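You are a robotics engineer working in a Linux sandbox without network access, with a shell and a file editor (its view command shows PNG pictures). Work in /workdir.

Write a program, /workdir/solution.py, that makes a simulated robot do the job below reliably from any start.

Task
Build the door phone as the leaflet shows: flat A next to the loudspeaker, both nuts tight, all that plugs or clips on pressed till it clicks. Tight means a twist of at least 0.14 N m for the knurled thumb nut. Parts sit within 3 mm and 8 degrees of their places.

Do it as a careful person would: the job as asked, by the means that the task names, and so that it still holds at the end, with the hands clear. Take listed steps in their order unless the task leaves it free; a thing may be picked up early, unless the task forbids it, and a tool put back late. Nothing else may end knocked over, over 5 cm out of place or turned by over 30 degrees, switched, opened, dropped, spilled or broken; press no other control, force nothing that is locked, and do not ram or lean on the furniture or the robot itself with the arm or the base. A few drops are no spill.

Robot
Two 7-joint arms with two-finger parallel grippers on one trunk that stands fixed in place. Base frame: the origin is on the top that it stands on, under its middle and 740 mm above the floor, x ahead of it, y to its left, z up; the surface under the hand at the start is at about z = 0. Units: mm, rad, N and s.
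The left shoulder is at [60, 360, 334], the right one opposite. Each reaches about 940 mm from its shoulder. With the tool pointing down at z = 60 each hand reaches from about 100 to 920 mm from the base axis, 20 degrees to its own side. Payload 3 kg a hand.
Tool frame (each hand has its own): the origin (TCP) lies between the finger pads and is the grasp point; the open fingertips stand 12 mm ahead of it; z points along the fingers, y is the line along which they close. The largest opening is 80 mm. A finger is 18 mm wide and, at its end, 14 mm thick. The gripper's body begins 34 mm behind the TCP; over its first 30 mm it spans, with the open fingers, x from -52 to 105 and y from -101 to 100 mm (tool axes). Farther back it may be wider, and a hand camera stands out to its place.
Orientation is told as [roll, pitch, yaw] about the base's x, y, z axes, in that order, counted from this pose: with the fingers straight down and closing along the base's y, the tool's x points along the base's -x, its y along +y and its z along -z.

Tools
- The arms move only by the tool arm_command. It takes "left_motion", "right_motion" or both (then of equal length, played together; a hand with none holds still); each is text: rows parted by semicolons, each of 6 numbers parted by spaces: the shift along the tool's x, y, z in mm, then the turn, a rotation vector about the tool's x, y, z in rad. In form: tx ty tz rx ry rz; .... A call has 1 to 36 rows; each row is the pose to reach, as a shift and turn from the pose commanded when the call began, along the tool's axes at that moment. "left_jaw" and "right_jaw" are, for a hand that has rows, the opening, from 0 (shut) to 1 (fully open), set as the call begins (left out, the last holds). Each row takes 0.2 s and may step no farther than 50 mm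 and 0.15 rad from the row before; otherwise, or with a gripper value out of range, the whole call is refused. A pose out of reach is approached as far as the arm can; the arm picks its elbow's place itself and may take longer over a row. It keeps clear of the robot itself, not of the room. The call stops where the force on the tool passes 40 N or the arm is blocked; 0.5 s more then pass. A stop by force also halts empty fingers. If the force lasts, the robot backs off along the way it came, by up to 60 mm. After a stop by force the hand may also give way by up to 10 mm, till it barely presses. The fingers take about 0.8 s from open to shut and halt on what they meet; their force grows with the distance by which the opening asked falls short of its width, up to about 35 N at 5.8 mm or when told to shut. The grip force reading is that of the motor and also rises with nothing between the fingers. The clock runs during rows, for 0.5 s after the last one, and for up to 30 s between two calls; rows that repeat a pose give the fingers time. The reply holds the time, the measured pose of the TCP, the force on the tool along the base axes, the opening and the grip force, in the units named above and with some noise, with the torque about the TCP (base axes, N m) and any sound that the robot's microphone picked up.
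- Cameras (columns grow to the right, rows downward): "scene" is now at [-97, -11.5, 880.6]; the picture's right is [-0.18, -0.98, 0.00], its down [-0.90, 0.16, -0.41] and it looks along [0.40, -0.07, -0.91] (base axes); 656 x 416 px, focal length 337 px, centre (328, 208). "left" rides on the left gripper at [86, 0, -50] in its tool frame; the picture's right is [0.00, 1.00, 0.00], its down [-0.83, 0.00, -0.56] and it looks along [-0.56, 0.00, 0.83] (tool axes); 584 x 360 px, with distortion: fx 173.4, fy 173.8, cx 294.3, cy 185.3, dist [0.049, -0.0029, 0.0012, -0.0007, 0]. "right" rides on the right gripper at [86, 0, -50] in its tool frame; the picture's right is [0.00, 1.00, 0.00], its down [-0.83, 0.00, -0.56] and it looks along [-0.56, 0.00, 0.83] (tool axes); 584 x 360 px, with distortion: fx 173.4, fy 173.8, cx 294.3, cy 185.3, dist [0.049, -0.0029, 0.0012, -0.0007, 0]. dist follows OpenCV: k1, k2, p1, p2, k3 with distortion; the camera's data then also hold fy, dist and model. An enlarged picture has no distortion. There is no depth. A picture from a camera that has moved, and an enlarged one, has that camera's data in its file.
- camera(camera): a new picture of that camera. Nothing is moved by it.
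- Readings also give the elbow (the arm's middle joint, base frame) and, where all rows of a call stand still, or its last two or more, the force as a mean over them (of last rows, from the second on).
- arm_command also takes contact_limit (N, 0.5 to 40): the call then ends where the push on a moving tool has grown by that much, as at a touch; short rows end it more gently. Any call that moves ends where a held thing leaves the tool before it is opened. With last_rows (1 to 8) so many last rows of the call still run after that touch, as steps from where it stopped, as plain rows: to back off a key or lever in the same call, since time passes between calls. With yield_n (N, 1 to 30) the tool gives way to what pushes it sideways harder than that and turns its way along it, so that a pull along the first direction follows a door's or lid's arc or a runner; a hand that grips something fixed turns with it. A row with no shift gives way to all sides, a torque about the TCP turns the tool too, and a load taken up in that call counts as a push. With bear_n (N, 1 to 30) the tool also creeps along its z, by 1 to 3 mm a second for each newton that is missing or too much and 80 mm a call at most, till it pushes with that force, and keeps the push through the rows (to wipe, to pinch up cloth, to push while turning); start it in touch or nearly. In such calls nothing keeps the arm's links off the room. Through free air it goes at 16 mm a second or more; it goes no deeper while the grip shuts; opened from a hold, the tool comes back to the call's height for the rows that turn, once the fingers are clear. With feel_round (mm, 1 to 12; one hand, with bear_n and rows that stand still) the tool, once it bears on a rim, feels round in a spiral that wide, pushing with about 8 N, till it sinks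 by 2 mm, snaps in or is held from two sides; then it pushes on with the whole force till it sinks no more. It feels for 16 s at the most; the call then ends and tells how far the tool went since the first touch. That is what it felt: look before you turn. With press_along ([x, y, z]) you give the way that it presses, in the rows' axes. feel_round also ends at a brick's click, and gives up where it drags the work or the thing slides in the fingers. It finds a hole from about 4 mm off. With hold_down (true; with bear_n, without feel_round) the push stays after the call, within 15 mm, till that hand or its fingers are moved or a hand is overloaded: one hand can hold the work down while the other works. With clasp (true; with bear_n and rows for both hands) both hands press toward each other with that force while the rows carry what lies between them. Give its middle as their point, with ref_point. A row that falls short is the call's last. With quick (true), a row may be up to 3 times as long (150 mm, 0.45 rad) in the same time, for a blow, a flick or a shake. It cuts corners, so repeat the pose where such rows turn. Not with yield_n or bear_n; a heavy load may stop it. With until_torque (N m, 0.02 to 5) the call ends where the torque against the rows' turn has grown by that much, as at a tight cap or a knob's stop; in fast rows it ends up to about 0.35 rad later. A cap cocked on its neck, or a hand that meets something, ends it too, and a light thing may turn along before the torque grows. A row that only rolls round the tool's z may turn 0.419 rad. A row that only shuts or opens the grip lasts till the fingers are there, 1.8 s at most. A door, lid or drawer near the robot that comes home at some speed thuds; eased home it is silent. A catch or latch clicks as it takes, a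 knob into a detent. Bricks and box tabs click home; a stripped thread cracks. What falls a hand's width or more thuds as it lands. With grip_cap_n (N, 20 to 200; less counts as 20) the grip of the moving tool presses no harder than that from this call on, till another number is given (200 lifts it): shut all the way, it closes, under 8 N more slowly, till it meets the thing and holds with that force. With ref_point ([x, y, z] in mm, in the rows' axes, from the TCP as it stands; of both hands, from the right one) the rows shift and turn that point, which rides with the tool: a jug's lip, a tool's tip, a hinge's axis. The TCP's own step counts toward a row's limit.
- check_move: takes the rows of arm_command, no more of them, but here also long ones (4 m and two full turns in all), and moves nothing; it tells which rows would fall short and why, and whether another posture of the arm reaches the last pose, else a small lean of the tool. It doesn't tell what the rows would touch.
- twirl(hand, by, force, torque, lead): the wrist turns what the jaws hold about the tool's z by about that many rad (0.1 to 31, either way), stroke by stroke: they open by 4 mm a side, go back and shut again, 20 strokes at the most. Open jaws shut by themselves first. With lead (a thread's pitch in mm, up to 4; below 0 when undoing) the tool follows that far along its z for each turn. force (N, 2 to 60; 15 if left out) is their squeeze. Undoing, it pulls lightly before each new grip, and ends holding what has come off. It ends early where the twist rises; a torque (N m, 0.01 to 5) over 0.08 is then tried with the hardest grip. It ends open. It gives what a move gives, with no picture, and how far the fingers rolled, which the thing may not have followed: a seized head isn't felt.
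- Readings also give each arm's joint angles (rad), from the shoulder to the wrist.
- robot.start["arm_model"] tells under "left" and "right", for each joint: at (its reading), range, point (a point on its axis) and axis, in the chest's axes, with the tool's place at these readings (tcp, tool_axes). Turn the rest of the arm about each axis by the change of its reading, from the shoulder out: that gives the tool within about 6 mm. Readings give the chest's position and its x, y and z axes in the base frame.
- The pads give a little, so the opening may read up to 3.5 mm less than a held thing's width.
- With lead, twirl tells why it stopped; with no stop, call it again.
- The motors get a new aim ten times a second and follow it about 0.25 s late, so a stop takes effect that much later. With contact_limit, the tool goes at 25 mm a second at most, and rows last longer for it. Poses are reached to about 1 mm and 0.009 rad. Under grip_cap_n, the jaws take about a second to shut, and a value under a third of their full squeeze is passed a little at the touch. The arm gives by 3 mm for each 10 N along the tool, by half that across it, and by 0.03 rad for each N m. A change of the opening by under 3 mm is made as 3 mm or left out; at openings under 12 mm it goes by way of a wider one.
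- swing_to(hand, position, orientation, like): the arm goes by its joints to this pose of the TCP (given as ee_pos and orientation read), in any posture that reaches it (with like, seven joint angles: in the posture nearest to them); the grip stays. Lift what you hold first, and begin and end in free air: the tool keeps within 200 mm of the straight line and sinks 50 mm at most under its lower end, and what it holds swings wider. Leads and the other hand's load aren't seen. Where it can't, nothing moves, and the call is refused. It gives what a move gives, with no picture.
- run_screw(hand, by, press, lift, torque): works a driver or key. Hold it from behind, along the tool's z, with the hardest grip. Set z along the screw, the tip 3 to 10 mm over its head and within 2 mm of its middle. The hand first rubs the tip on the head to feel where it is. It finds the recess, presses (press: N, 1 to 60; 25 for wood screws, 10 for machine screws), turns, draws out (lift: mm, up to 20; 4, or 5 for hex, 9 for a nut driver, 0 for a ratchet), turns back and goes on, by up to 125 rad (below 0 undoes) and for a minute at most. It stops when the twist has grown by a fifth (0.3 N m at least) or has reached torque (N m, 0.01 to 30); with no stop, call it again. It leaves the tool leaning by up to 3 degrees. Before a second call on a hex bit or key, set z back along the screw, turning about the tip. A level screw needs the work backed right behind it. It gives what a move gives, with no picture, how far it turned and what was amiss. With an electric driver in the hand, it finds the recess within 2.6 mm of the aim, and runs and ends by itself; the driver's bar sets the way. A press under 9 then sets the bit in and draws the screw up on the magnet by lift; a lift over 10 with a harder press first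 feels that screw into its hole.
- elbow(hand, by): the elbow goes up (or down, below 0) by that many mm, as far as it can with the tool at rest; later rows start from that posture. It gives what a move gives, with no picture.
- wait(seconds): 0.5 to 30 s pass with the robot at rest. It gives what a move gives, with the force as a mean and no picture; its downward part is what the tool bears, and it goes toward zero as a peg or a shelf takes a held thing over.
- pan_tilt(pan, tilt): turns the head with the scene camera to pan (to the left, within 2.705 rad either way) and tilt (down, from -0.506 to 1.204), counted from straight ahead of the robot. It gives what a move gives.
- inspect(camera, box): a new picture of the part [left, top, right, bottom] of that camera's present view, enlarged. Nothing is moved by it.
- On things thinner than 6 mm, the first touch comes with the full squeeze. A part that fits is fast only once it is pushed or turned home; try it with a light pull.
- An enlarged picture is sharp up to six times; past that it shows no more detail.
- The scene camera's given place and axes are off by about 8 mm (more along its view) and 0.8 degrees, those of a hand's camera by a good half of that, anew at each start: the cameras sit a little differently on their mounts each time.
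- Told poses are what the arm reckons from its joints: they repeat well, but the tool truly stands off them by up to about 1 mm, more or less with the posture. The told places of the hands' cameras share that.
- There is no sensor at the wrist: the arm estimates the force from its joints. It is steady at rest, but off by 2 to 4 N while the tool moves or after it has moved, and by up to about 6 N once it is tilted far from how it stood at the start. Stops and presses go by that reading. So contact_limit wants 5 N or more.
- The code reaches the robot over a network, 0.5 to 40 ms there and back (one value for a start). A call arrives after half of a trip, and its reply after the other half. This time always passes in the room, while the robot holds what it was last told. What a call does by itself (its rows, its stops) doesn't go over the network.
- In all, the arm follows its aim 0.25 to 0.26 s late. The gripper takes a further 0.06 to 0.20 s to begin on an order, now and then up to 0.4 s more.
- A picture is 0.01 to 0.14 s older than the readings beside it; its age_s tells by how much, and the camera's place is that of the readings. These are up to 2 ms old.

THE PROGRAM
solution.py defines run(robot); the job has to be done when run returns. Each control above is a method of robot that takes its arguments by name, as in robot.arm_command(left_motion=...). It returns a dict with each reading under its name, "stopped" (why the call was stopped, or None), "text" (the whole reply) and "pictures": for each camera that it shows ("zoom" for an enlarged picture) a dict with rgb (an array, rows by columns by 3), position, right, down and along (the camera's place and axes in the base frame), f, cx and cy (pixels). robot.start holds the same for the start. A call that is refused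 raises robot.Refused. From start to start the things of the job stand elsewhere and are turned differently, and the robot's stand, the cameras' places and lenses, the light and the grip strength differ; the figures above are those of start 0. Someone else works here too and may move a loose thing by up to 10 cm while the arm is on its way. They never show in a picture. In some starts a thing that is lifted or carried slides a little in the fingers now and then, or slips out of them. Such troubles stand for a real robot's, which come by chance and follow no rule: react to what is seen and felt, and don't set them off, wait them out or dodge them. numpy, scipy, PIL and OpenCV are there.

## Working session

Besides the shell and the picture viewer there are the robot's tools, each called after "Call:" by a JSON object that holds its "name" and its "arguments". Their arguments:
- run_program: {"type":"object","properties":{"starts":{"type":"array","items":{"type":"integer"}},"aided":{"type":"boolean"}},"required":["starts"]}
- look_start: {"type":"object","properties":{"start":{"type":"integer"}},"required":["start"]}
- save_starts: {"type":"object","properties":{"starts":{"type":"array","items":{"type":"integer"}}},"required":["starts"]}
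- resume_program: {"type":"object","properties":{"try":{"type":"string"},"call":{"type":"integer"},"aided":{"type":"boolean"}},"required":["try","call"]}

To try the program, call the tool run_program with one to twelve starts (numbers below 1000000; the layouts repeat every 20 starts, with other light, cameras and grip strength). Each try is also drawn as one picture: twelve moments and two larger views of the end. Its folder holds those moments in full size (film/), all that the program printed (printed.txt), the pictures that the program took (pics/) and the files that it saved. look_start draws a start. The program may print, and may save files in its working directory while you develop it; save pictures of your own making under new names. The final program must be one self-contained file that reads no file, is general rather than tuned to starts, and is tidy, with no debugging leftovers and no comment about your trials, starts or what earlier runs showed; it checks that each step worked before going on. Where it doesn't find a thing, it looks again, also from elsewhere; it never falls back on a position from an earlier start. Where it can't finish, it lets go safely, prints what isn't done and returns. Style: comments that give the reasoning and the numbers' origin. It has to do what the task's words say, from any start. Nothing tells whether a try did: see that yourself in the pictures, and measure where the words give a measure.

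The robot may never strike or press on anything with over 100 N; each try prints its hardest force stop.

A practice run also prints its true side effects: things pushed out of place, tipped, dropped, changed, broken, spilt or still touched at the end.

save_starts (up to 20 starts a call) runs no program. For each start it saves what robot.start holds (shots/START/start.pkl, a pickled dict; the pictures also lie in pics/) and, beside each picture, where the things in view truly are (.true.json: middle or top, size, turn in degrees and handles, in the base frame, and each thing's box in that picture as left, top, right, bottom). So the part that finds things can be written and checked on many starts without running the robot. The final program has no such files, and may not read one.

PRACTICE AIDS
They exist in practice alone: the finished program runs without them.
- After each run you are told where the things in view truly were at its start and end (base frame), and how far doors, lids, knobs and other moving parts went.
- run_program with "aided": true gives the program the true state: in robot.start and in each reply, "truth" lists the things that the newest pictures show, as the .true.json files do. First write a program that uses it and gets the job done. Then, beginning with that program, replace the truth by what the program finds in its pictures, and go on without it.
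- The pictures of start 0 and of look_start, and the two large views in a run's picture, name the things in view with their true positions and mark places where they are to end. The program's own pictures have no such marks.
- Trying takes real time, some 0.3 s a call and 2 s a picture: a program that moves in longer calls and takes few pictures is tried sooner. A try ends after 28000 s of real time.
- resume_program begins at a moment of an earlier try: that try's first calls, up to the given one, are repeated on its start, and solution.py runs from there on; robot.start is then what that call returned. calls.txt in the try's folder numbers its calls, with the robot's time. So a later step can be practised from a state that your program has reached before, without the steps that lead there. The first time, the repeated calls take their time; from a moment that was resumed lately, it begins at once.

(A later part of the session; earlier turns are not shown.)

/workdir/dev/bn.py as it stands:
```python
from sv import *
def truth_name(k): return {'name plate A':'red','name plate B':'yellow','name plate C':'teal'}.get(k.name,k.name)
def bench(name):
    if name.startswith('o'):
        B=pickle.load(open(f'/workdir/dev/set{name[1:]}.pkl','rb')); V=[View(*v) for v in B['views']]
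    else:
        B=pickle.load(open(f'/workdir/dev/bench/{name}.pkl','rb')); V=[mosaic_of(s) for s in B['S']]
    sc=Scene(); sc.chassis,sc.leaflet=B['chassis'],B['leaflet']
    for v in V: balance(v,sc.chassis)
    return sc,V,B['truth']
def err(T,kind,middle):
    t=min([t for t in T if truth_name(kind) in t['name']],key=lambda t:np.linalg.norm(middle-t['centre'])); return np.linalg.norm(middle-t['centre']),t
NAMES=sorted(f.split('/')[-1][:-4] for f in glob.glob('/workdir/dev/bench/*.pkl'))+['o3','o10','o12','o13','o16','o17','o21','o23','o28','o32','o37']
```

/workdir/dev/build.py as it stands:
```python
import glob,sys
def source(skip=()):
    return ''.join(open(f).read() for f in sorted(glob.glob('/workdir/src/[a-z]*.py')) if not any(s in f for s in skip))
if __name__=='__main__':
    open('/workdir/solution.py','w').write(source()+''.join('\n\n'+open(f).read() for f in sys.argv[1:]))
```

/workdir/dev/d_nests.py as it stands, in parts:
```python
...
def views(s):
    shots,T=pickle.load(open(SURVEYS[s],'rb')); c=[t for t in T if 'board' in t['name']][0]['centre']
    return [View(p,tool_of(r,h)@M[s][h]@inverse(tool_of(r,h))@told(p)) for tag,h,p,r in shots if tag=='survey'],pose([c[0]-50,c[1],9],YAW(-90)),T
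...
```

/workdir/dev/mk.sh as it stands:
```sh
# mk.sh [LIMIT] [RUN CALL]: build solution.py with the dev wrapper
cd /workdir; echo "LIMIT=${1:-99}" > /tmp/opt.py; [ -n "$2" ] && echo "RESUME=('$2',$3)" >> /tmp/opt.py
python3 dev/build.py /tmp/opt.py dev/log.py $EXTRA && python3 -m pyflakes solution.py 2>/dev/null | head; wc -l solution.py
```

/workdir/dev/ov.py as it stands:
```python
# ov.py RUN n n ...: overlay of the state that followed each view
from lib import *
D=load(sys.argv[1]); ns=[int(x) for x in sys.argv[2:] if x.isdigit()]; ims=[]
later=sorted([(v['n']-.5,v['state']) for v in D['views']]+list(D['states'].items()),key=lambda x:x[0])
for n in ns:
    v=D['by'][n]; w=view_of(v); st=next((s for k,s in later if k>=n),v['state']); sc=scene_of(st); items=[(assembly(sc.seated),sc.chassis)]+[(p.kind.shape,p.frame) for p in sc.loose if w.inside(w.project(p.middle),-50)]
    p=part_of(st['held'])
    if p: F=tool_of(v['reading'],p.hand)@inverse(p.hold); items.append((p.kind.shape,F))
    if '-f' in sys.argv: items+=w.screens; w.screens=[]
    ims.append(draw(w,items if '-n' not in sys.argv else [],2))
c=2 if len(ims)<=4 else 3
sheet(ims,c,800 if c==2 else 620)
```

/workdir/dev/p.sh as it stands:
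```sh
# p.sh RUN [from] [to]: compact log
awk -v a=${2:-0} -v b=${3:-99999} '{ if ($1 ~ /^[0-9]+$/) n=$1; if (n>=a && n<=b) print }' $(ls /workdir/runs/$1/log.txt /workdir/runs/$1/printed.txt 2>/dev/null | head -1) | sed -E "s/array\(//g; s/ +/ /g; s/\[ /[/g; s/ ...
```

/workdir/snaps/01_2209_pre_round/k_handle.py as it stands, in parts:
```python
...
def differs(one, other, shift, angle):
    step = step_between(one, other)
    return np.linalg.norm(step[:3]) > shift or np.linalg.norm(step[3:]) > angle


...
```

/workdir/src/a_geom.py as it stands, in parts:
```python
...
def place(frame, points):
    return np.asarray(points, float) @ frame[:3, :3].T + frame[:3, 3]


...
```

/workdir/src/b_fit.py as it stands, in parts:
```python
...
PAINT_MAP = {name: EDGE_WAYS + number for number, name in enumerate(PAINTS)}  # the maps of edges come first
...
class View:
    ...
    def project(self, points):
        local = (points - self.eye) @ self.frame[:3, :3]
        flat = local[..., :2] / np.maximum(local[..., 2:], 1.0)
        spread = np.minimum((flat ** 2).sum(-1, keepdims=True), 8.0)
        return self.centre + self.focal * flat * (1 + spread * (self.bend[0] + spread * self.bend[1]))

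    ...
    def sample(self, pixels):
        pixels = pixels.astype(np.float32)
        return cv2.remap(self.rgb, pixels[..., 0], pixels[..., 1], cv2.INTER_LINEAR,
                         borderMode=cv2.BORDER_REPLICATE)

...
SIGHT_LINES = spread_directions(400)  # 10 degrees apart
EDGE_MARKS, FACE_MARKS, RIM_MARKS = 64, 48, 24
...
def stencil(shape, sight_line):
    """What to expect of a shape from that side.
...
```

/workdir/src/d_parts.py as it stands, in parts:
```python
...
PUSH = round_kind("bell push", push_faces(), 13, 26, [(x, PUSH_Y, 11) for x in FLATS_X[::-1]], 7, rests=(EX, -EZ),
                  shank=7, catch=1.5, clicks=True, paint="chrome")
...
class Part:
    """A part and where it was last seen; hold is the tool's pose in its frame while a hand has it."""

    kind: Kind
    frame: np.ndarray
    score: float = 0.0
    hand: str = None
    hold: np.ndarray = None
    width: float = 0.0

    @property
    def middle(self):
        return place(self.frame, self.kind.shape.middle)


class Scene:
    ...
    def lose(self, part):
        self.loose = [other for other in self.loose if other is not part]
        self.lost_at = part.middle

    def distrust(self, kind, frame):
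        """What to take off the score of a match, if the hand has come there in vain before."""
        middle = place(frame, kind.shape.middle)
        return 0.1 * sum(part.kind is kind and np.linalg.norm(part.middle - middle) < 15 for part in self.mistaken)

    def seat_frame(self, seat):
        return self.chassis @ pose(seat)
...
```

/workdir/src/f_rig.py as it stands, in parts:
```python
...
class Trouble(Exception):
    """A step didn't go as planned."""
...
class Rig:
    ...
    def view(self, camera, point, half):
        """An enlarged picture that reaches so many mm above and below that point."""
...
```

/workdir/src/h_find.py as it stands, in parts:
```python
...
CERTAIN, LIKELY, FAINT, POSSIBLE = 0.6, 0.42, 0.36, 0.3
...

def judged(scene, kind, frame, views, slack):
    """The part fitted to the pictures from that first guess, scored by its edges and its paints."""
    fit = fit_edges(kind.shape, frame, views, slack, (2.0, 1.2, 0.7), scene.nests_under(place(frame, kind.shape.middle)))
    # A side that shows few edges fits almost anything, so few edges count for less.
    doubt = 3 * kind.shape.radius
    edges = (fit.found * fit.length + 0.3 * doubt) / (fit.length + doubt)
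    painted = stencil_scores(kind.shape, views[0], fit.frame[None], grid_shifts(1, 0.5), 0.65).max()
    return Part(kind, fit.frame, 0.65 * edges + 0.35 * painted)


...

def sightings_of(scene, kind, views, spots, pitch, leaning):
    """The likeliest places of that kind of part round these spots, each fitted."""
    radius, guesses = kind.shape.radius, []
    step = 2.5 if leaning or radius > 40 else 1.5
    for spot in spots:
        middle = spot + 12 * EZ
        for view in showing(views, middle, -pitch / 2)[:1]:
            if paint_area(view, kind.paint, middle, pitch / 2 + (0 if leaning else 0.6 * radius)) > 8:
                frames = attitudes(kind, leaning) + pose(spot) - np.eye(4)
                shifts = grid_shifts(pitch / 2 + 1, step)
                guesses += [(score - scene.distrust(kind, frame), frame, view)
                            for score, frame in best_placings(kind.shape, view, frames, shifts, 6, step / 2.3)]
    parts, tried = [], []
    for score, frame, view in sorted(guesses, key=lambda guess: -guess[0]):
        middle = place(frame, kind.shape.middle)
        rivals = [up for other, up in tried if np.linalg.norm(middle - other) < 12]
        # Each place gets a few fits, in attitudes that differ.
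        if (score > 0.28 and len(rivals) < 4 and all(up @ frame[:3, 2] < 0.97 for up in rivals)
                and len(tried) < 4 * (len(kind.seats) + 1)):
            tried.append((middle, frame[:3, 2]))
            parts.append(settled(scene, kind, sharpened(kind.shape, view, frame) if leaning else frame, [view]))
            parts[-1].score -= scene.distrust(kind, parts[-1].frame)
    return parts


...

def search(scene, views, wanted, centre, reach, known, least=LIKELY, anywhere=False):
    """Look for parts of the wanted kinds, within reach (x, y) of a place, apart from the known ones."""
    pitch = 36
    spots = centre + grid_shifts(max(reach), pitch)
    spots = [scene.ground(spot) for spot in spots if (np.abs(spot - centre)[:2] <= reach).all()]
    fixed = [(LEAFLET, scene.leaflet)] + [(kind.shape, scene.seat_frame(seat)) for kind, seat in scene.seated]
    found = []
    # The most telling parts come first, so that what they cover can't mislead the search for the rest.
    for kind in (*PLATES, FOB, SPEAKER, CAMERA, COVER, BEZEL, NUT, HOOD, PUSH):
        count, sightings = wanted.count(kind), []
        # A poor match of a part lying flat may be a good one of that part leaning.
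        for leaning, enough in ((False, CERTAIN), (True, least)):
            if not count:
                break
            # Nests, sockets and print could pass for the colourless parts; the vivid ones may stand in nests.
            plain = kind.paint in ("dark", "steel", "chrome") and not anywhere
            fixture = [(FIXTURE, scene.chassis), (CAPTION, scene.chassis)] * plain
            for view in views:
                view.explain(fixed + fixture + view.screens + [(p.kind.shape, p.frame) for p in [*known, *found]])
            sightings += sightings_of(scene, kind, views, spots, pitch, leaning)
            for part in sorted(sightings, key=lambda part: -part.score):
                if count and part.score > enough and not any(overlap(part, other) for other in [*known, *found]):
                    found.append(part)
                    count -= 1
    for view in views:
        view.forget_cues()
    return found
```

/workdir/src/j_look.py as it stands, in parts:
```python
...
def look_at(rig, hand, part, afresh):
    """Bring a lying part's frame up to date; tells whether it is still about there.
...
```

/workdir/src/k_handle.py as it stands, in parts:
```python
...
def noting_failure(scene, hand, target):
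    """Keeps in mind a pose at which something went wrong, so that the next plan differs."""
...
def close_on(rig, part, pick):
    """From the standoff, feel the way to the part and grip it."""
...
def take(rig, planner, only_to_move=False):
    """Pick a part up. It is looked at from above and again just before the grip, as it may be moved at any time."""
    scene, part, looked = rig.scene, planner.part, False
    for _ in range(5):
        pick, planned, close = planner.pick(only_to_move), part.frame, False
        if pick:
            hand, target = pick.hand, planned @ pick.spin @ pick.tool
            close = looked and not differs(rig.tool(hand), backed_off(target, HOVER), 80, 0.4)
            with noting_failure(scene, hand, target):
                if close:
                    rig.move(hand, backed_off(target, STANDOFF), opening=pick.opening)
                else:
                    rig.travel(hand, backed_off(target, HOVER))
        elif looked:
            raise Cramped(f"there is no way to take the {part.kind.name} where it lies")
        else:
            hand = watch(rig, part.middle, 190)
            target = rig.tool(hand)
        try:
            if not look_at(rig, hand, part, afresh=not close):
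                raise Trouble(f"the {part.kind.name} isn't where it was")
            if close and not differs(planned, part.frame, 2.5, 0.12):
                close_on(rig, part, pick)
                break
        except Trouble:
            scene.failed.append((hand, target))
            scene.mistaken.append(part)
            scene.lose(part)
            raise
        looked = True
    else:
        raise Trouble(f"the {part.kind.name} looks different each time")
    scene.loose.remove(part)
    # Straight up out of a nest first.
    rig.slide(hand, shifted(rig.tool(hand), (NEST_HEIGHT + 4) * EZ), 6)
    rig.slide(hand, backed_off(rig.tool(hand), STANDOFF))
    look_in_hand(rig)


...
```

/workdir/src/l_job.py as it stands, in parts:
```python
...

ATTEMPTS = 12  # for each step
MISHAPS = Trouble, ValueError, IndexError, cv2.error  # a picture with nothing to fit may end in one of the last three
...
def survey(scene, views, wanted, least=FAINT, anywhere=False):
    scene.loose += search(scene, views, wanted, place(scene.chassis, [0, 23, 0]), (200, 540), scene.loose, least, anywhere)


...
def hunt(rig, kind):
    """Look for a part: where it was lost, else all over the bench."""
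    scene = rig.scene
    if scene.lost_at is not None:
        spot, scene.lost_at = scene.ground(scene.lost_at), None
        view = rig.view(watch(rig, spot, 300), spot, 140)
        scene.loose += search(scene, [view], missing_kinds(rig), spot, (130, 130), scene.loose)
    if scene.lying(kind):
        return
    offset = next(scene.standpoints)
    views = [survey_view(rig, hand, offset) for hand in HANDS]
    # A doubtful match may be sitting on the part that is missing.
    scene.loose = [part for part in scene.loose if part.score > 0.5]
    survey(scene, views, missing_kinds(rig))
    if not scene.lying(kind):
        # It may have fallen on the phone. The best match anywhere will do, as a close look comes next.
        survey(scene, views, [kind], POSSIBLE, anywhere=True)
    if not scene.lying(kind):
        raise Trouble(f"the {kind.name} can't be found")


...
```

```bash
cd /workdir && cat dev/e.sh | head -20; bash dev/e.sh <<'EOF'
sub('src/h_find.py',
('''def judged(scene, kind, frame, views, slack):''','''def stem_contrast(frame, view):
    """How much brighter a bell push's body is than its stem, as a logarithm; a low figure if the stem is hidden."""
    marks, _, paints = stencil(PUSH.shape, ((view.eye - frame[:3, 3]) @ frame[:3, :3] @ SIGHT_LINES.T).argmax())
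    levels = view.sample(view.project(place(frame, marks[None, EDGE_MARKS:EDGE_MARKS + FACE_MARKS])))[0].mean(-1) + 30
    stem = paints[:FACE_MARKS] == PAINT_MAP["dark"]
    return np.log(np.percentile(levels[~stem], 85) / np.median(levels[stem])) if 0 < stem.mean() < 1 else 0.2


def judged(scene, kind, frame, views, slack):'''),
('''    return Part(kind, fit.frame, 0.65 * edges + 0.35 * painted)
''','''    # Any grey streak could pass for chrome, but a real push shows a contrast of 0.65 or more to its black stem.
    flatness = np.clip(0.65 - stem_contrast(fit.frame, views[0]), 0, 1) if kind is PUSH else 0
    return Part(kind, fit.frame, 0.65 * edges + 0.35 * painted - 0.3 * flatness)
'''),
('''def sightings_of(scene, kind, views, spots, pitch, leaning):''','''def distrust(mistaken, kind, frame):
    """What to take off the score of a match, if a hand has come there in vain before."""
    middle = place(frame, kind.shape.middle)
    return 0.1 * sum(part.kind is kind and np.linalg.norm(part.middle - middle) < 15 for part in mistaken)


def sightings_of(scene, kind, views, spots, pitch, leaning, mistaken):'''),
('score - scene.distrust(kind, frame)','score - distrust(mistaken, kind, frame)'),
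('scene.distrust(kind, parts[-1].frame)','distrust(mistaken, kind, parts[-1].frame)'),
('known, least=LIKELY, anywhere=False):','known, mistaken=(), least=LIKELY, anywhere=False):'),
('spots, pitch, leaning)\n            for part','spots, pitch, leaning, mistaken)\n            for part'))
sub('src/d_parts.py',
('''    def distrust(self, kind, frame):
        """What to take off the score of a match, if the hand has come there in vain before."""
        middle = place(frame, kind.shape.middle)
        return 0.1 * sum(part.kind is kind and np.linalg.norm(part.middle - middle) < 15 for part in self.mistaken)

''',''),
('''    width: float = 0.0

    @property''','''    width: float = 0.0
    misses: int = 0  # grips that came to nothing

    @property'''))
sub('src/l_job.py',
('ATTEMPTS = 12 ','ATTEMPTS = 20 '),
('''    scene.loose += search(scene, views, wanted, place(scene.chassis, [0, 23, 0]), (200, 540), scene.loose, least, anywhere)
''','''    centre = place(scene.chassis, [0, 23, 0])
    scene.loose += search(scene, views, wanted, centre, (200, 540), scene.loose, scene.mistaken, least, anywhere)
'''),
('spot, (130, 130), scene.loose)','spot, (130, 130), scene.loose, scene.mistaken)'))
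sub('src/k_handle.py',
('''        try:
            if not look_at(rig, hand, part, afresh=not close):
                raise Trouble(f"the {part.kind.name} isn't where it was")
            if close and not differs(planned, part.frame, 2.5, 0.12):
                close_on(rig, part, pick)
                break
        except Trouble:
            scene.failed.append((hand, target))
            scene.mistaken.append(part)
            scene.lose(part)
            raise
        looked = True
''','''        with noting_failure(scene, hand, target):
            # What is seen again and again but never felt is taken for a trick of the light.
            if part.misses == 3 or not look_at(rig, hand, part, afresh=not close):
                scene.mistaken.append(part)
                scene.lose(part)
                raise Trouble(f"the {part.kind.name} isn't where it seemed to be")
            if close and not differs(planned, part.frame, 2.5, 0.12):
                part.misses += 1
                close_on(rig, part, pick)
                break
        looked = True
'''),
('''    scene.loose.remove(part)
    # Straight up''','''    scene.loose.remove(part)
    part.misses = 0
    # Straight up'''))
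EOF
grep -n "distrust\|search(" dev/*.py | head -20; bash dev/mk.sh 99
```

```text
# e.sh: run the python edit script on stdin with ed's helpers
cd /workdir/dev; (echo "from ed import *"; cat) | PYTHONPATH=/workdir/dev python3 -
dev/d_sw.py:7:            h=re.search(r"'hand': '(\w+)'",l)[1]; like=np.array(eval(re.search(r"'like': array\((.*?)\)",l)[1])); fr=np.array(l.split('from [')[1].split(']')[0].split(),float)
dev/mkpush.py:21:    F=lib.search(sc,V,[PUSH]*3,place(sc.chassis,[0,23,0]),(200,540),known); add('far '+name,sc,V,T,H); H.clear()
dev/mkpush.py:22:    lib.search(sc,V,[PUSH],place(sc.chassis,[0,23,0]),(200,540),known+F,anywhere=True); add('any '+name,sc,V,T,H)
dev/mkpush.py:30:        v['gain']=gains[v['camera']]; w=view_of(v); H.clear(); o=refitted(sc,P[0],[w]); lib.search(sc,[w],[PUSH],P[0].middle,(0,0),[x for x in sc.loose if x is not P[0]],anywhere=True)
dev/t10.py:8:    for lab,o in (('start',p),('plain',settled(sc,p.kind,p.frame,[w])),('sharp',settled(sc,p.kind,sharpened(p.kind.shape,w,p.frame),[w])),*[('search',x) for x in search(sc,[w],[p.kind],p.middle,(0,0),[x for x in sc.loose if x is not p],0)]):
dev/t9.py:26:        H.clear(); lib.search(sc,V,[kind]*len(kind.seats),place(sc.chassis,[0,23,0]),(200,540),known)
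dev/t_b.py:12:    F=lib.search(sc,V,[k for k in KINDS for _ in k.seats],place(sc.chassis,[0,23,0]),(200,540),[],FAINT); o=[]
dev/t_find.py:11:    F=search(sc,V,wanted,place(sc.chassis,[0,23,0]),(200,540)); o=[]
dev/t_probe.py:6:    m=re.search(r"row 3: (.*?); short by (\S+) mm and (\S+) rad",t)
dev/tr.py:9:        nums=lambda key:[float(x) for x in re.search(key+r' ?\[([^\]]*)\]',l).group(1).split()] if re.search(key+r' ?\[([^\]]*)\]',l) else [0]
dev/tr.py:11:        m=re.search(r'== (\w+)',l)
dev/tr.py:15:          or ('survey' in l and 'missing [] low []' not in l) or (' chassis ' in l and max(map(abs,nums('change')))>2) or (' hold ' in l and (max(map(abs,nums('change')[:3]))>2.4 or max(map(abs,nums('change')[3:]+[0]))>0.07)) or (re.search(r'moved (\S+)',l) and float(re.search(r'moved (\S+)',l).group(1))>4)
2743 solution.py
```

```bash
cd /workdir && sed -i 's/,\[\],FAINT)/,[],least=FAINT)/' dev/t_b.py; W=200 bash dev/p.sh 037_start50 570 680; cd dev; OPENBLAS_NUM_THREADS=1 python3 ov.py 037_start50 580 584 589 590 593 631 -f
```

```text
 570 1096 inserted True [0.29 -0.33 0.63] miss [0.4 0.1] [-0.2 -0.5] [0 -0.3] [0.1 -0.3]
 573 1100 chassis [340.24 29.34 8.36] change [-0.97 0.13 -0.1] 0.99/174
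 573 1100 SITS True 0.74 [0.59 0.04 1.1] err[-0.5 -1.3 0.3] tilt 1/0
 573 1100 == take rain hood (1833s)
 576 1106 look r True True 0.49 [488.3 346.9 34.8] moved 2.1 err[1.3 -1.1 -0.2] tilt 0/0 yaw 42/42
 578 1108 look r False True 0.48 [487.9 347.1 34.4] moved 0.7 err[0.9 -0.9 -0.6] tilt 0/0 yaw 42/42
 581 1113 gripped r w64.4/65 open +12.0 lean 15/14 [-17.51 0 50.3]
 584 1115 hold 0.62 change [-2.81 -0.03 -2.82 0 -0.01 0] err[-1.9 -2. -3.2] tilt 0/0 yaw 41/42
 584 1115 == seat_part rain hood (1854s)
 589 1122 hold 0.59 change [0.38 1.28 0.29 0 0 0] err[1.8 2.2 -3.5] tilt 0/1 yaw -89/-90
 590 1122 chassis [340.4 28.84 8.89] change [0.49 0.16 0.53] 0.99/213
 593 1125 hold 0.57 change [0.12 -0.49 -0.23 0 0 0] err[1. 2.8 -2.9] tilt 0/1 yaw -90/-90
 593 1125 chassis [340.14 28.82 8.93] change [0.02 -0.25 0.03] 0.99/221
 596 1129 > arm_c r [339.7 153. 92.2] F [0.2 0.8 1.8] TOUCH
 599 1133 pressed 12.0 F [-3.4 -3.8 12.4] left 26.4
 601 1140 > arm_c r [341.3 157.6 63.7] F [0 1.2 3.3] the right tool went since the first touch: [1.3, 4.1, -28.6] / it sank and bears again, or is held from two sides; the commanded pose is now the me
 601 1140 pressed 33.0 F [-0.5 1.8 2.7] left -2.1
 601 1140 inserted True [1.96 4.88 -2.08] miss [-0.2 0] [-0.1 -0.2] [0 -0.1] [0.4 0.3]
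 603 1142 == press_home (1913s)
 615 1158 pressed 33.0 F [-5.7 -8.9 31.9] left -0.2
 617 1160 == press_home (1945s)
 628 1174 pressed 33.0 F [-7.4 -6.8 32.4] left -0.1
 631 1176 chassis [340.62 29.76 8.42] change [-0.94 0.48 -0.51] 0.95/210
 631 1176 SITS True 0.54 [1.1 -0.26 0.78] err[0 -3.1 -1.] tilt 1/0 yaw -91/-91
rain hood: the rain hood didn't click
 631 1176 == take rain hood (1978s)
 634 1180 look r True True 0.60 [341.3 137. 39.1] moved 0.4 err[0.3 -3. -0.9] tilt 1/0 yaw -91/-91
 636 1182 look r False True 0.53 [341.1 136.5 38.8] moved 0.6 err[0.1 -3.5 -1.2] tilt 1/0 yaw -91/-91
 639 1188 gripped r w64.3/65 open +12.0 lean 1/0 [-11. 0 54.25]
 642 1190 hold 0.56 change [-1.7 0.15 0.51 0 0 0.01] err[-0.4 -1.9 -1.] tilt 1/0 yaw -91/-91
 642 1190 == seat_part rain hood (1999s)
 645 1192 hold 0.58 change [0.07 -0.48 -0.11 0 0 0] err[0.4 -1.2 -0.5] tilt 0/2 yaw -90/-90
 646 1192 chassis [340.75 29.49 8.61] change [0.27 0.13 0.19] 0.99/199
 649 1196 hold 0.63 change [0.02 0.15 0.14 0 0 0] err[0.1 -1.8 -1.] tilt 0/2 yaw -90/-90
 649 1196 chassis [341.04 29.32 8.7] change [0.17 0.29 0.09] 0.94/197
 652 1199 > arm_c r [342.4 146.8 95.7] F [1.2 2. -0.3] TOUCH
 660 1209 pressed 12.0 F [1.5 -0.8 0.6] left 9.9
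 668 1220 > arm_c r [341.2 146.7 65.4] F [-8.4 -9. 22.7] heard: snap
 668 1220 pressed 33.0 F [-7.7 -9.6 22.7] left -0.8
 669 1221 inserted True [-0.51 0.04 -0.67] miss [-0.4 -0.4] [-0.5 -0.2] [0.7 -0.3] [0.8 0.1]
 672 1224 chassis [341.1 29.57 8.33] change [-0.25 0.06 -0.37] 0.96/208
 672 1224 SITS True 0.70 [0.04 -0.38 0.67] err[0.2 -1.3 -0.2] tilt 0/0 yaw -89/-90
The door phone is built.
 674 1228 end (2082s) cpu 156s 543MBTraceback (most recent call last):
  File "/workdir/dev/ov.py", line 6, in <module>
    v=D['by'][n]; w=view_of(v); st=next((s for k,s in later if k>=n),v['state']); sc=scene_of(st); items=[(assembly(sc.seated),sc.chassis)]+[(p.kind.shape,p.frame) for p in sc.loose if w.inside(w.project(p.middle),-50)]
      ~~~~~~~^^^
KeyError: 580
```

View /workdir/v/a.png

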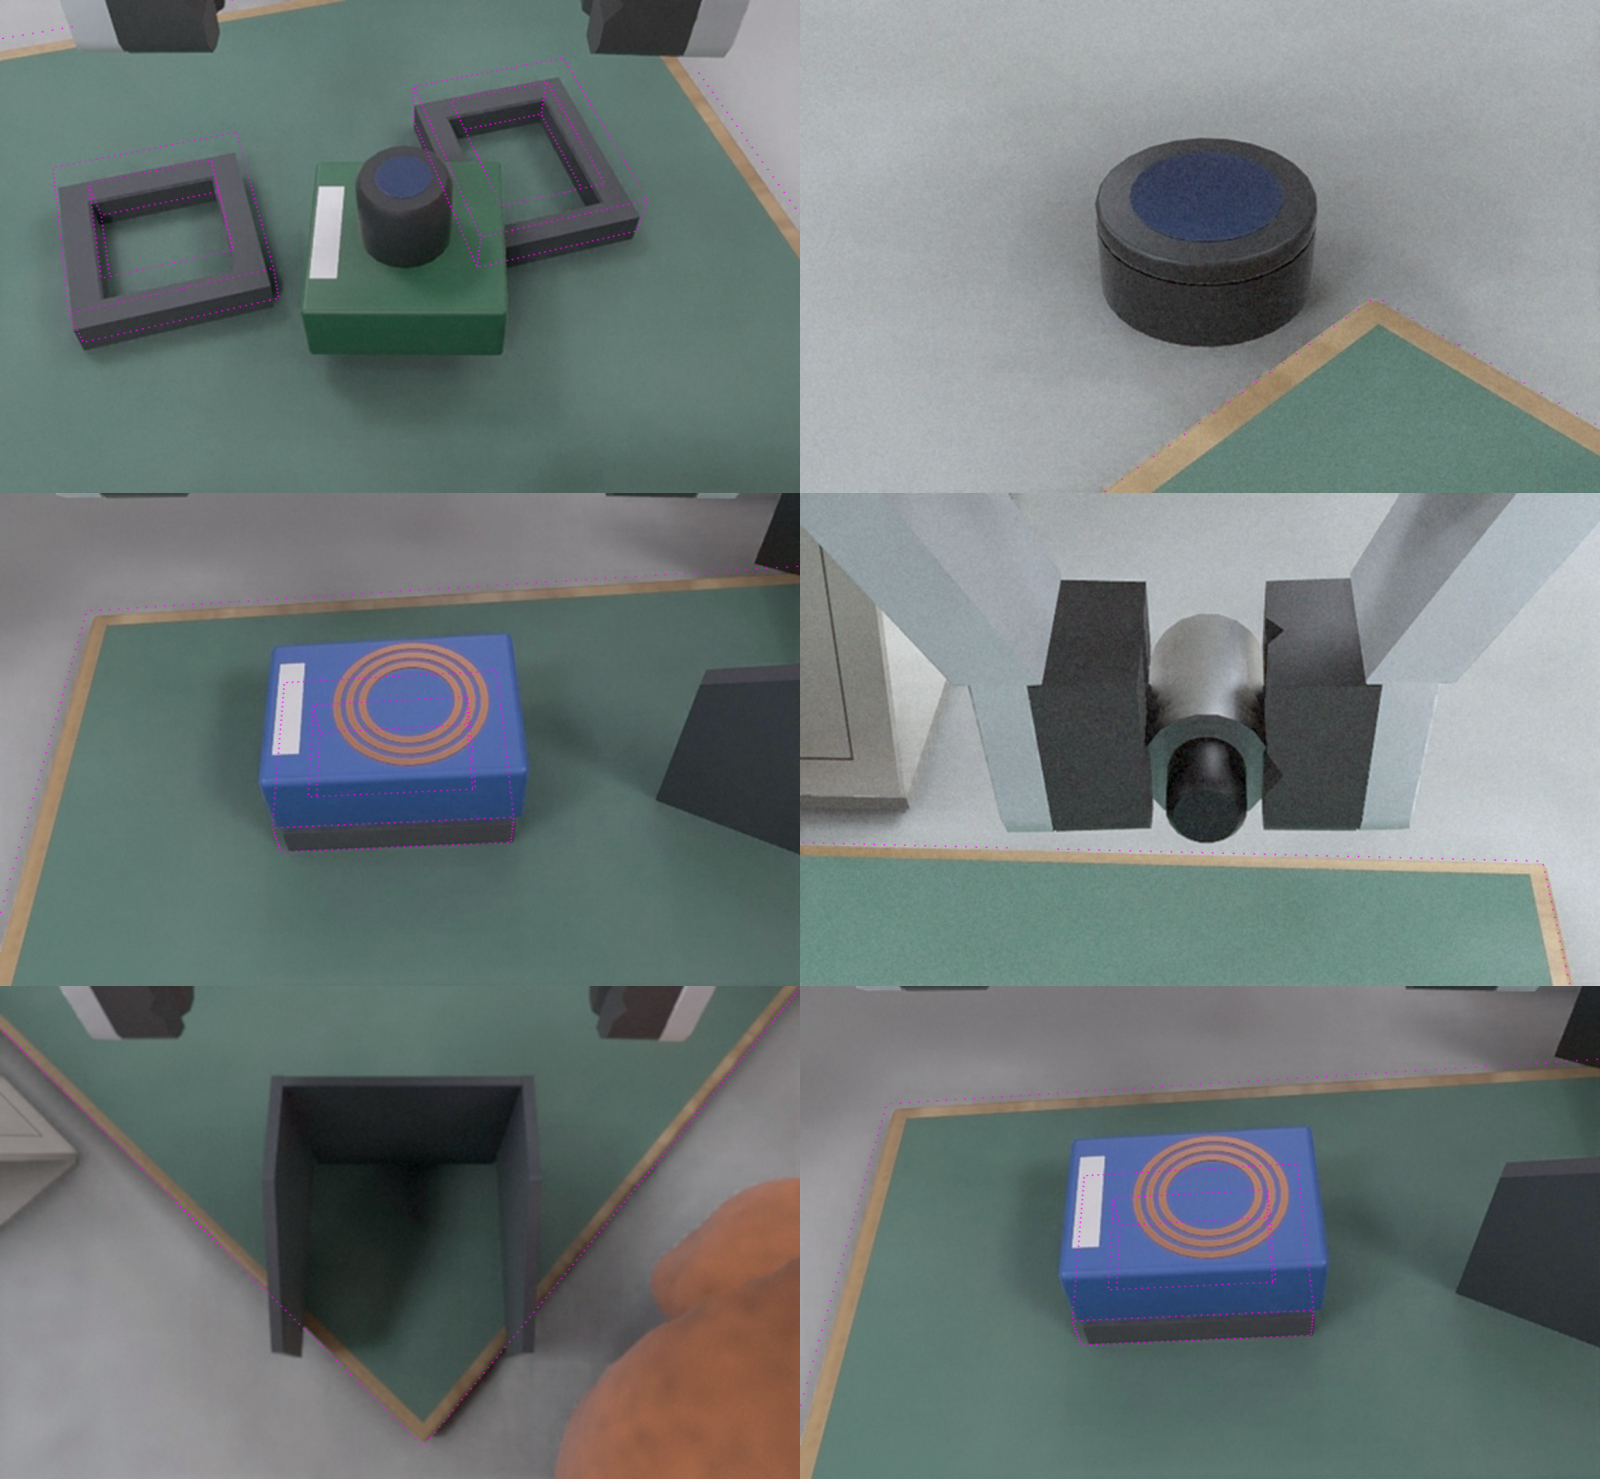

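```bash
cd /workdir/dev; OPENBLAS_NUM_THREADS=1 python3 ov.py 037_start50 584 593 631 649 -f; sed -n '/^def hood_faces/,/^# The board/p' ../src/c_shapes.py; for r in ../runs/03[27]_start* ../runs/034_start*; do echo $r $(sed -n '/== take rain hood/,$p' $r/log.txt | grep -E "hold|inserted|press_home|snap|went since" | sed -E 's/.*hold ([0-9.]+) change.*(err\[[^]]*\]).*/h\1\2/; s/.*inserted (True|False) (\[[^]]*\]).*/I\2/; s/.*== press_home.*/PH/; s/.*snap.*/SNAP/; s/.*first touch: (\[[^]]*\]).*/FR\1/' | tr -s ' '); done
```

```text
def hood_faces():
    """Three walls 3 mm thick; the side walls slope down toward the open end."""
    half = np.array([[32.5, 32.5, 30], [-5, 32.5, 52], [-32.5, 32.5, 52]])
    outside = np.vstack([half, half[::-1] * [1, -1, 1]])
    inside = outside - np.c_[[0, 0, -3, -3, 0, 0], np.sign(outside[:, 1]) * 3, np.zeros(6)]
    high = np.vstack([outside, inside[::-1]])
    low = high * [1, 1, 0]
    strips = [[k, k + 1, 10 - k, 11 - k] for k in range(5)]
    # Grooves set the end wall off from the side walls.
    end_wall = np.array([[-32.5 - DECAL, y, z] for y, z in ((29.7, 0), (-29.7, 0), (-29.5, 52), (29.5, 52))])
    return (sweep(low, "dark", high) + [(high[strip], "dark") for strip in strips]
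            + [(low[strip[::-1]], "dark") for strip in strips] + [(end_wall, "dark")])


# The board's nests for the parts, as (outer size, hole, place), and the chassis' cradle; in the chassis' frame.
../runs/032_start0
../runs/032_start1
../runs/032_start2
../runs/032_start8
../runs/037_start44 h0.65err[-0.5 -0.7 -1.5] h0.62err[-0.1 -0.3 -0.8] h0.71err[ 0.1 -1.1 -0.7] SNAP I[ 0.31 -0.23 -0.13]
../runs/037_start46 h0.61err[-0.7 -0.1 -0.7] h0.60err[-0.9 -0.7 -0.1] h0.60err[-0.6 -0.3 0. ] SNAP I[ 0.41 -0.03 0.46]
../runs/037_start49 h0.67err[-0.3 0.8 0.4] h0.62err[ 0.1 -0.1 0.3] h0.68err[-0.7 0.4 0.2] SNAP I[ 0.59 -0.03 -0.2 ]
../runs/037_start50 h0.62err[-1.9 -2. -3.2] h0.59err[ 1.8 2.2 -3.5] h0.57err[ 1. 2.8 -2.9] FR[1.3, 4.1, -28.6] I[ 1.96 4.88 -2.08] PH PH h0.56err[-0.4 -1.9 -1. ] h0.58err[ 0.4 -1.2 -0.5] h0.63err[ 0.1 -1.8 -1. ] SNAP I[-0.51 0.04 -0.67]
../runs/037_start51 h0.60err[-0.4 0.3 -0.8] h0.54err[-0.4 0.5 -1.2] h0.54err[-0.3 0.1 -0.9] I[0.53 1. 0.9 ] PH PH SNAP
../runs/037_start52 h0.62err[ 0.1 0.2 -0.1] h0.62err[ 0.6 -0.1 0.2] h0.61err[ 0.3 0.1 -0.6] SNAP I[-0.1 -0.15 0.01]
../runs/037_start53 h0.68err[-0.8 -0.3 -0.7] h0.63err[ 0.7 -0.2 -0.1] h0.70err[ 0.7 0.6 -0.1] I[0.38 1.86 0.69] PH SNAP
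../runs/037_start54
../runs/034_start43 h0.67err[ 0.5 0.2 -0.5] h0.62err[ 0.6 -0.7 0. ] h0.67err[ 0.7 -0.8 0.2] SNAP I[-0.26 0.26 0.14]
../runs/034_start44
../runs/034_start46
../runs/034_start49
../runs/034_start50
../runs/034_start51
../runs/034_start52
../runs/034_start53
../runs/034_start56
../runs/034_start7 h0.70err[-0.8 0.4 0. ] h0.62err[-0.3 -0.3 -0.5] h0.68err[-0.6 0.6 -0.5] SNAP I[ 0.51 -0.53 0.17]sed: can't read ../runs/032_start0/log.txt: No such file or directory
sed: can't read ../runs/032_start1/log.txt: No such file or directory
sed: can't read ../runs/032_start2/log.txt: No such file or directory
sed: can't read ../runs/032_start8/log.txt: No such file or directory
```

View /workdir/v/a.png

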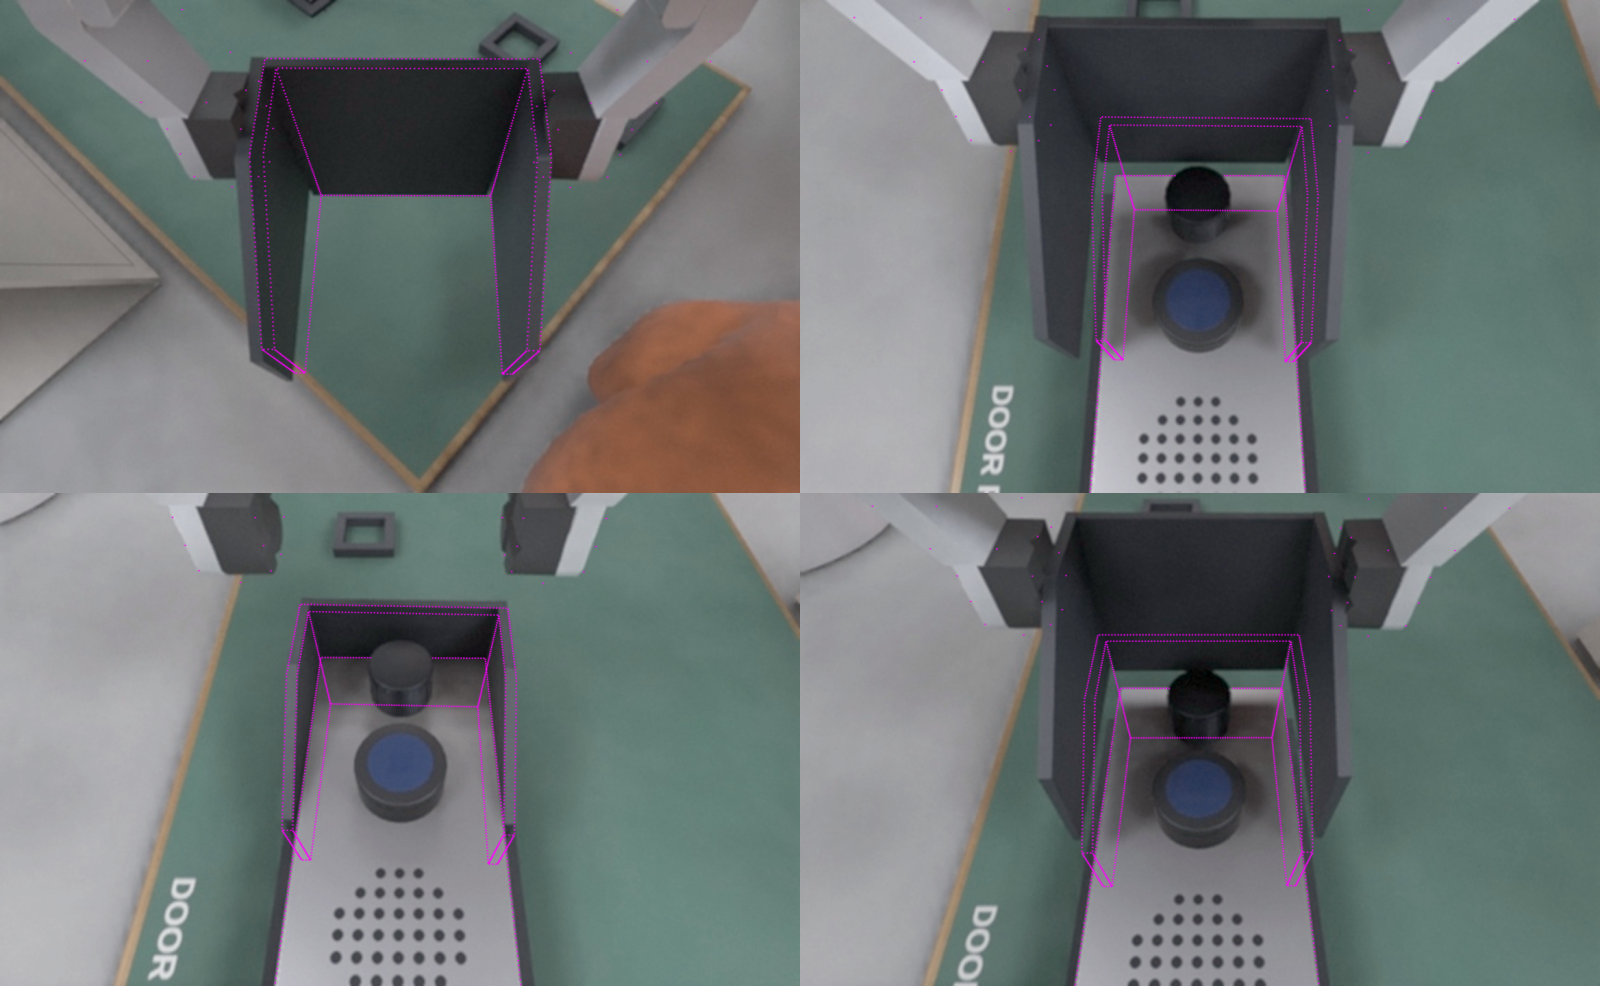

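```bash
cd /workdir/dev; ls; cat lib.py | sed -n '1,60p' | cut -c1-220; cat t_hold.py 2>/dev/null; cat both.sh; nproc
```

```text
__pycache__
base0.py
bench
bn.py
both.sh
build.py
cols.pkl
crops.py
d_cal.py
d_ch2.py
d_ch3.py
d_chassis.py
d_cover.py
d_fob.py
d_leaf.py
d_nests.py
d_parts.py
d_pl.py
d_sw.py
dims.py
e.sh
ed.py
found0.pkl
found1.pkl
found10.pkl
found12.pkl
found13.pkl
found16.pkl
found17.pkl
found2.pkl
found21.pkl
found23.pkl
found28.pkl
found3.pkl
found32.pkl
found37.pkl
found5.pkl
found8.pkl
kin.py
layouts.py
lib.py
log.py
mk.sh
mkbench.py
mkpush.py
mont.py
mounts.pkl
ov.py
p.sh
plans.sh
prep.py
prep_old.py
probe.py
rec.py
rect.py
rows0.pkl
rows21.pkl
set0.pkl
set1.pkl
set10.pkl
set12.pkl
set13.pkl
set16.pkl
set17.pkl
set2.pkl
set21.pkl
set23.pkl
set28.pkl
set3.pkl
set32.pkl
set37.pkl
set5.pkl
set8.pkl
show_set.py
snap.sh
st_rows.py
sv.py
t1.py
t10.py
t11.py
t12.py
t13.py
t14.py
t2.py
t3.py
t4.py
t5.py
t6.py
t7.py
t8.py
t9.py
t_b.py
t_cal.py
t_cal2.py
t_col.py
t_find.py
t_gap.py
t_hand.py
t_hold.py
t_hood.py
t_look.py
t_nut.py
t_plan.py
t_probe.py
t_prof.py
t_push.py
t_r.py
t_route.py
t_scene.py
t_search.py
t_shove.py
t_why.py
tr.py
x1.py
x2.py
x3.py
x4.py
x_data.py
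x_fall.py
x_hood.py
x_survey.py
x_sv.py
x_under.py
xb.py
import sys,pickle,glob,time; sys.path.insert(0,'/workdir/dev')
import build
exec(build.source(),globals())
def told(p):
    U,_,V=np.linalg.svd(np.c_[p['right'],p['down'],p['along']]); return pose(p['position'],U@V)
def tool_of(r,h): return pose(r[h+'_ee_pos'],Rotation.from_euler('xyz',r[h+'_orientation']).as_matrix()@DOWN)
def draw(view,items,s=2,g=1.4):
    im=cv2.resize(np.clip(255*(view.rgb[...,::-1]/255)**(1/g),0,255).astype(np.uint8),None,fx=s,fy=s,interpolation=cv2.INTER_CUBIC)
    for shape,frame in items:
        i=shape.visible_edges(place(inverse(frame),view.eye)); P=place(frame,shape.points[i]); P=P[view.clear(P)]
        for u,v in (view.project(P)+.5)*s-.5: cv2.circle(im,(int(u*16),int(v*16)),8,(255,0,255),-1,cv2.LINE_AA,4)
    return im
def sheet(ims,cols,w=584,out='/workdir/v/a.png',rot=True):
    ims=[cv2.resize(i[::-1,::-1] if rot else i,(w,int(w*i.shape[0]/i.shape[1]) if i.shape[0]==i.shape[1] else int(w*360/584)),interpolation=cv2.INTER_AREA) for i in ims]
    while len(ims)%cols: ims.append(ims[0]*0)
    cv2.imwrite(out,np.vstack([np.hstack(ims[k:k+cols]) for k in range(0,len(ims),cols)]))
YAW=lambda d: turn(EZ*np.radians(d))
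SURVEYS={int(f.split('start')[1].split('/')[0]):f for f in glob.glob('/workdir/runs/00[78]_start*/survey.pkl')}
np.set_printoptions(precision=2,suppress=True,linewidth=170)
def load(run):
    D=pickle.load(open('/workdir/runs/%s/log.pkl'%run,'rb')); D['by']={v['n']:v for v in D['views']}; return D
def view_of(v):
    P=dict(v['picture']); P['rgb']=cv2.imdecode(P['rgb'],1); w=View(P,v['frame']); r=v['reading']
    if v['camera'] in HANDS:
        w.rgb*=v['state'].get('gains',{}).get(v['camera'],v.get('gain',1))
        t=tool_of(r,v['camera']); w.screens=[(finger_shape(r[h+'_gripper_width']),tool_of(r,h)) for h in HANDS if np.linalg.norm(tool_of(r,h)[:3,3]-t[:3,3])<150]
    return w
def part_of(p): return None if p is None else Part(**dict(p,kind=KINDS[p['kind']]))
def scene_of(d):
    s=Scene(); s.chassis,s.leaflet,s.loose,s.seated=d['chassis'],d['leaflet'],[part_of(p) for p in d['loose']],tuple((KINDS[k],x) for k,x in d['seated']); s.failed=[f for f in d['failed'] if len(f)==2]; return s
class FakeRig(Rig):
    def __init__(self,d,reading):
        self.scene=scene_of(d); self.reading=reading; self.held=part_of(d['held']); self.corrections=d['corr']
# t_hold.py KIND RUN...: replay measure_hold on all views with that kind in hand
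from lib import *
def truth_of(v,p):
    n={'name plate A':'red','name plate B':'yellow','name plate C':'teal'}.get(p.kind.name,p.kind.name); c=[t for t in v['truth'] if n in t['name']]
    return min(c,key=lambda t:np.linalg.norm(p.middle-t['centre'])) if c else None
_fit=fit_edges; L=[]
def fit_edges(*a,**k):
    r=_fit(*a,**k); L.append(r); return r
import lib; lib.fit_edges=fit_edges
for run in [d.split('/')[-1] for a in sys.argv[2:] for d in sorted(glob.glob('/workdir/runs/%s*'%a))]:
    for v in load(run)['views']:
        st=v['state']
        if not st['held'] or sys.argv[1] not in KINDS[st['held']['kind']].name or v['camera']!=st['held']['hand']: continue
        rig=FakeRig(st,v['reading']); w=view_of(v); p=rig.held; T=rig.tool(p.hand); E=T@inverse(p.hold)
        if not w.inside(w.project(place(E,p.kind.shape.middle)),60): continue
        del L[:]
        try: measure_hold(rig,w)
        except Trouble: pass
        t=truth_of(v,p)
        print(run[4:],v['n'],'%.2f'%p.score,'err',(p.middle-t['centre']).round(1) if t else '',' | '.join('%.2f %s'%(f.found,step_between(E,f.frame)[[0,2,4]]) for f in L))
cd /workdir/dev; export OPENBLAS_NUM_THREADS=1
python3 ${1:-t_b.py} even > /tmp/even.txt 2>&1 & python3 ${1:-t_b.py} odd > /tmp/odd.txt 2>&1; wait; cat /tmp/even.txt /tmp/odd.txt
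2
```

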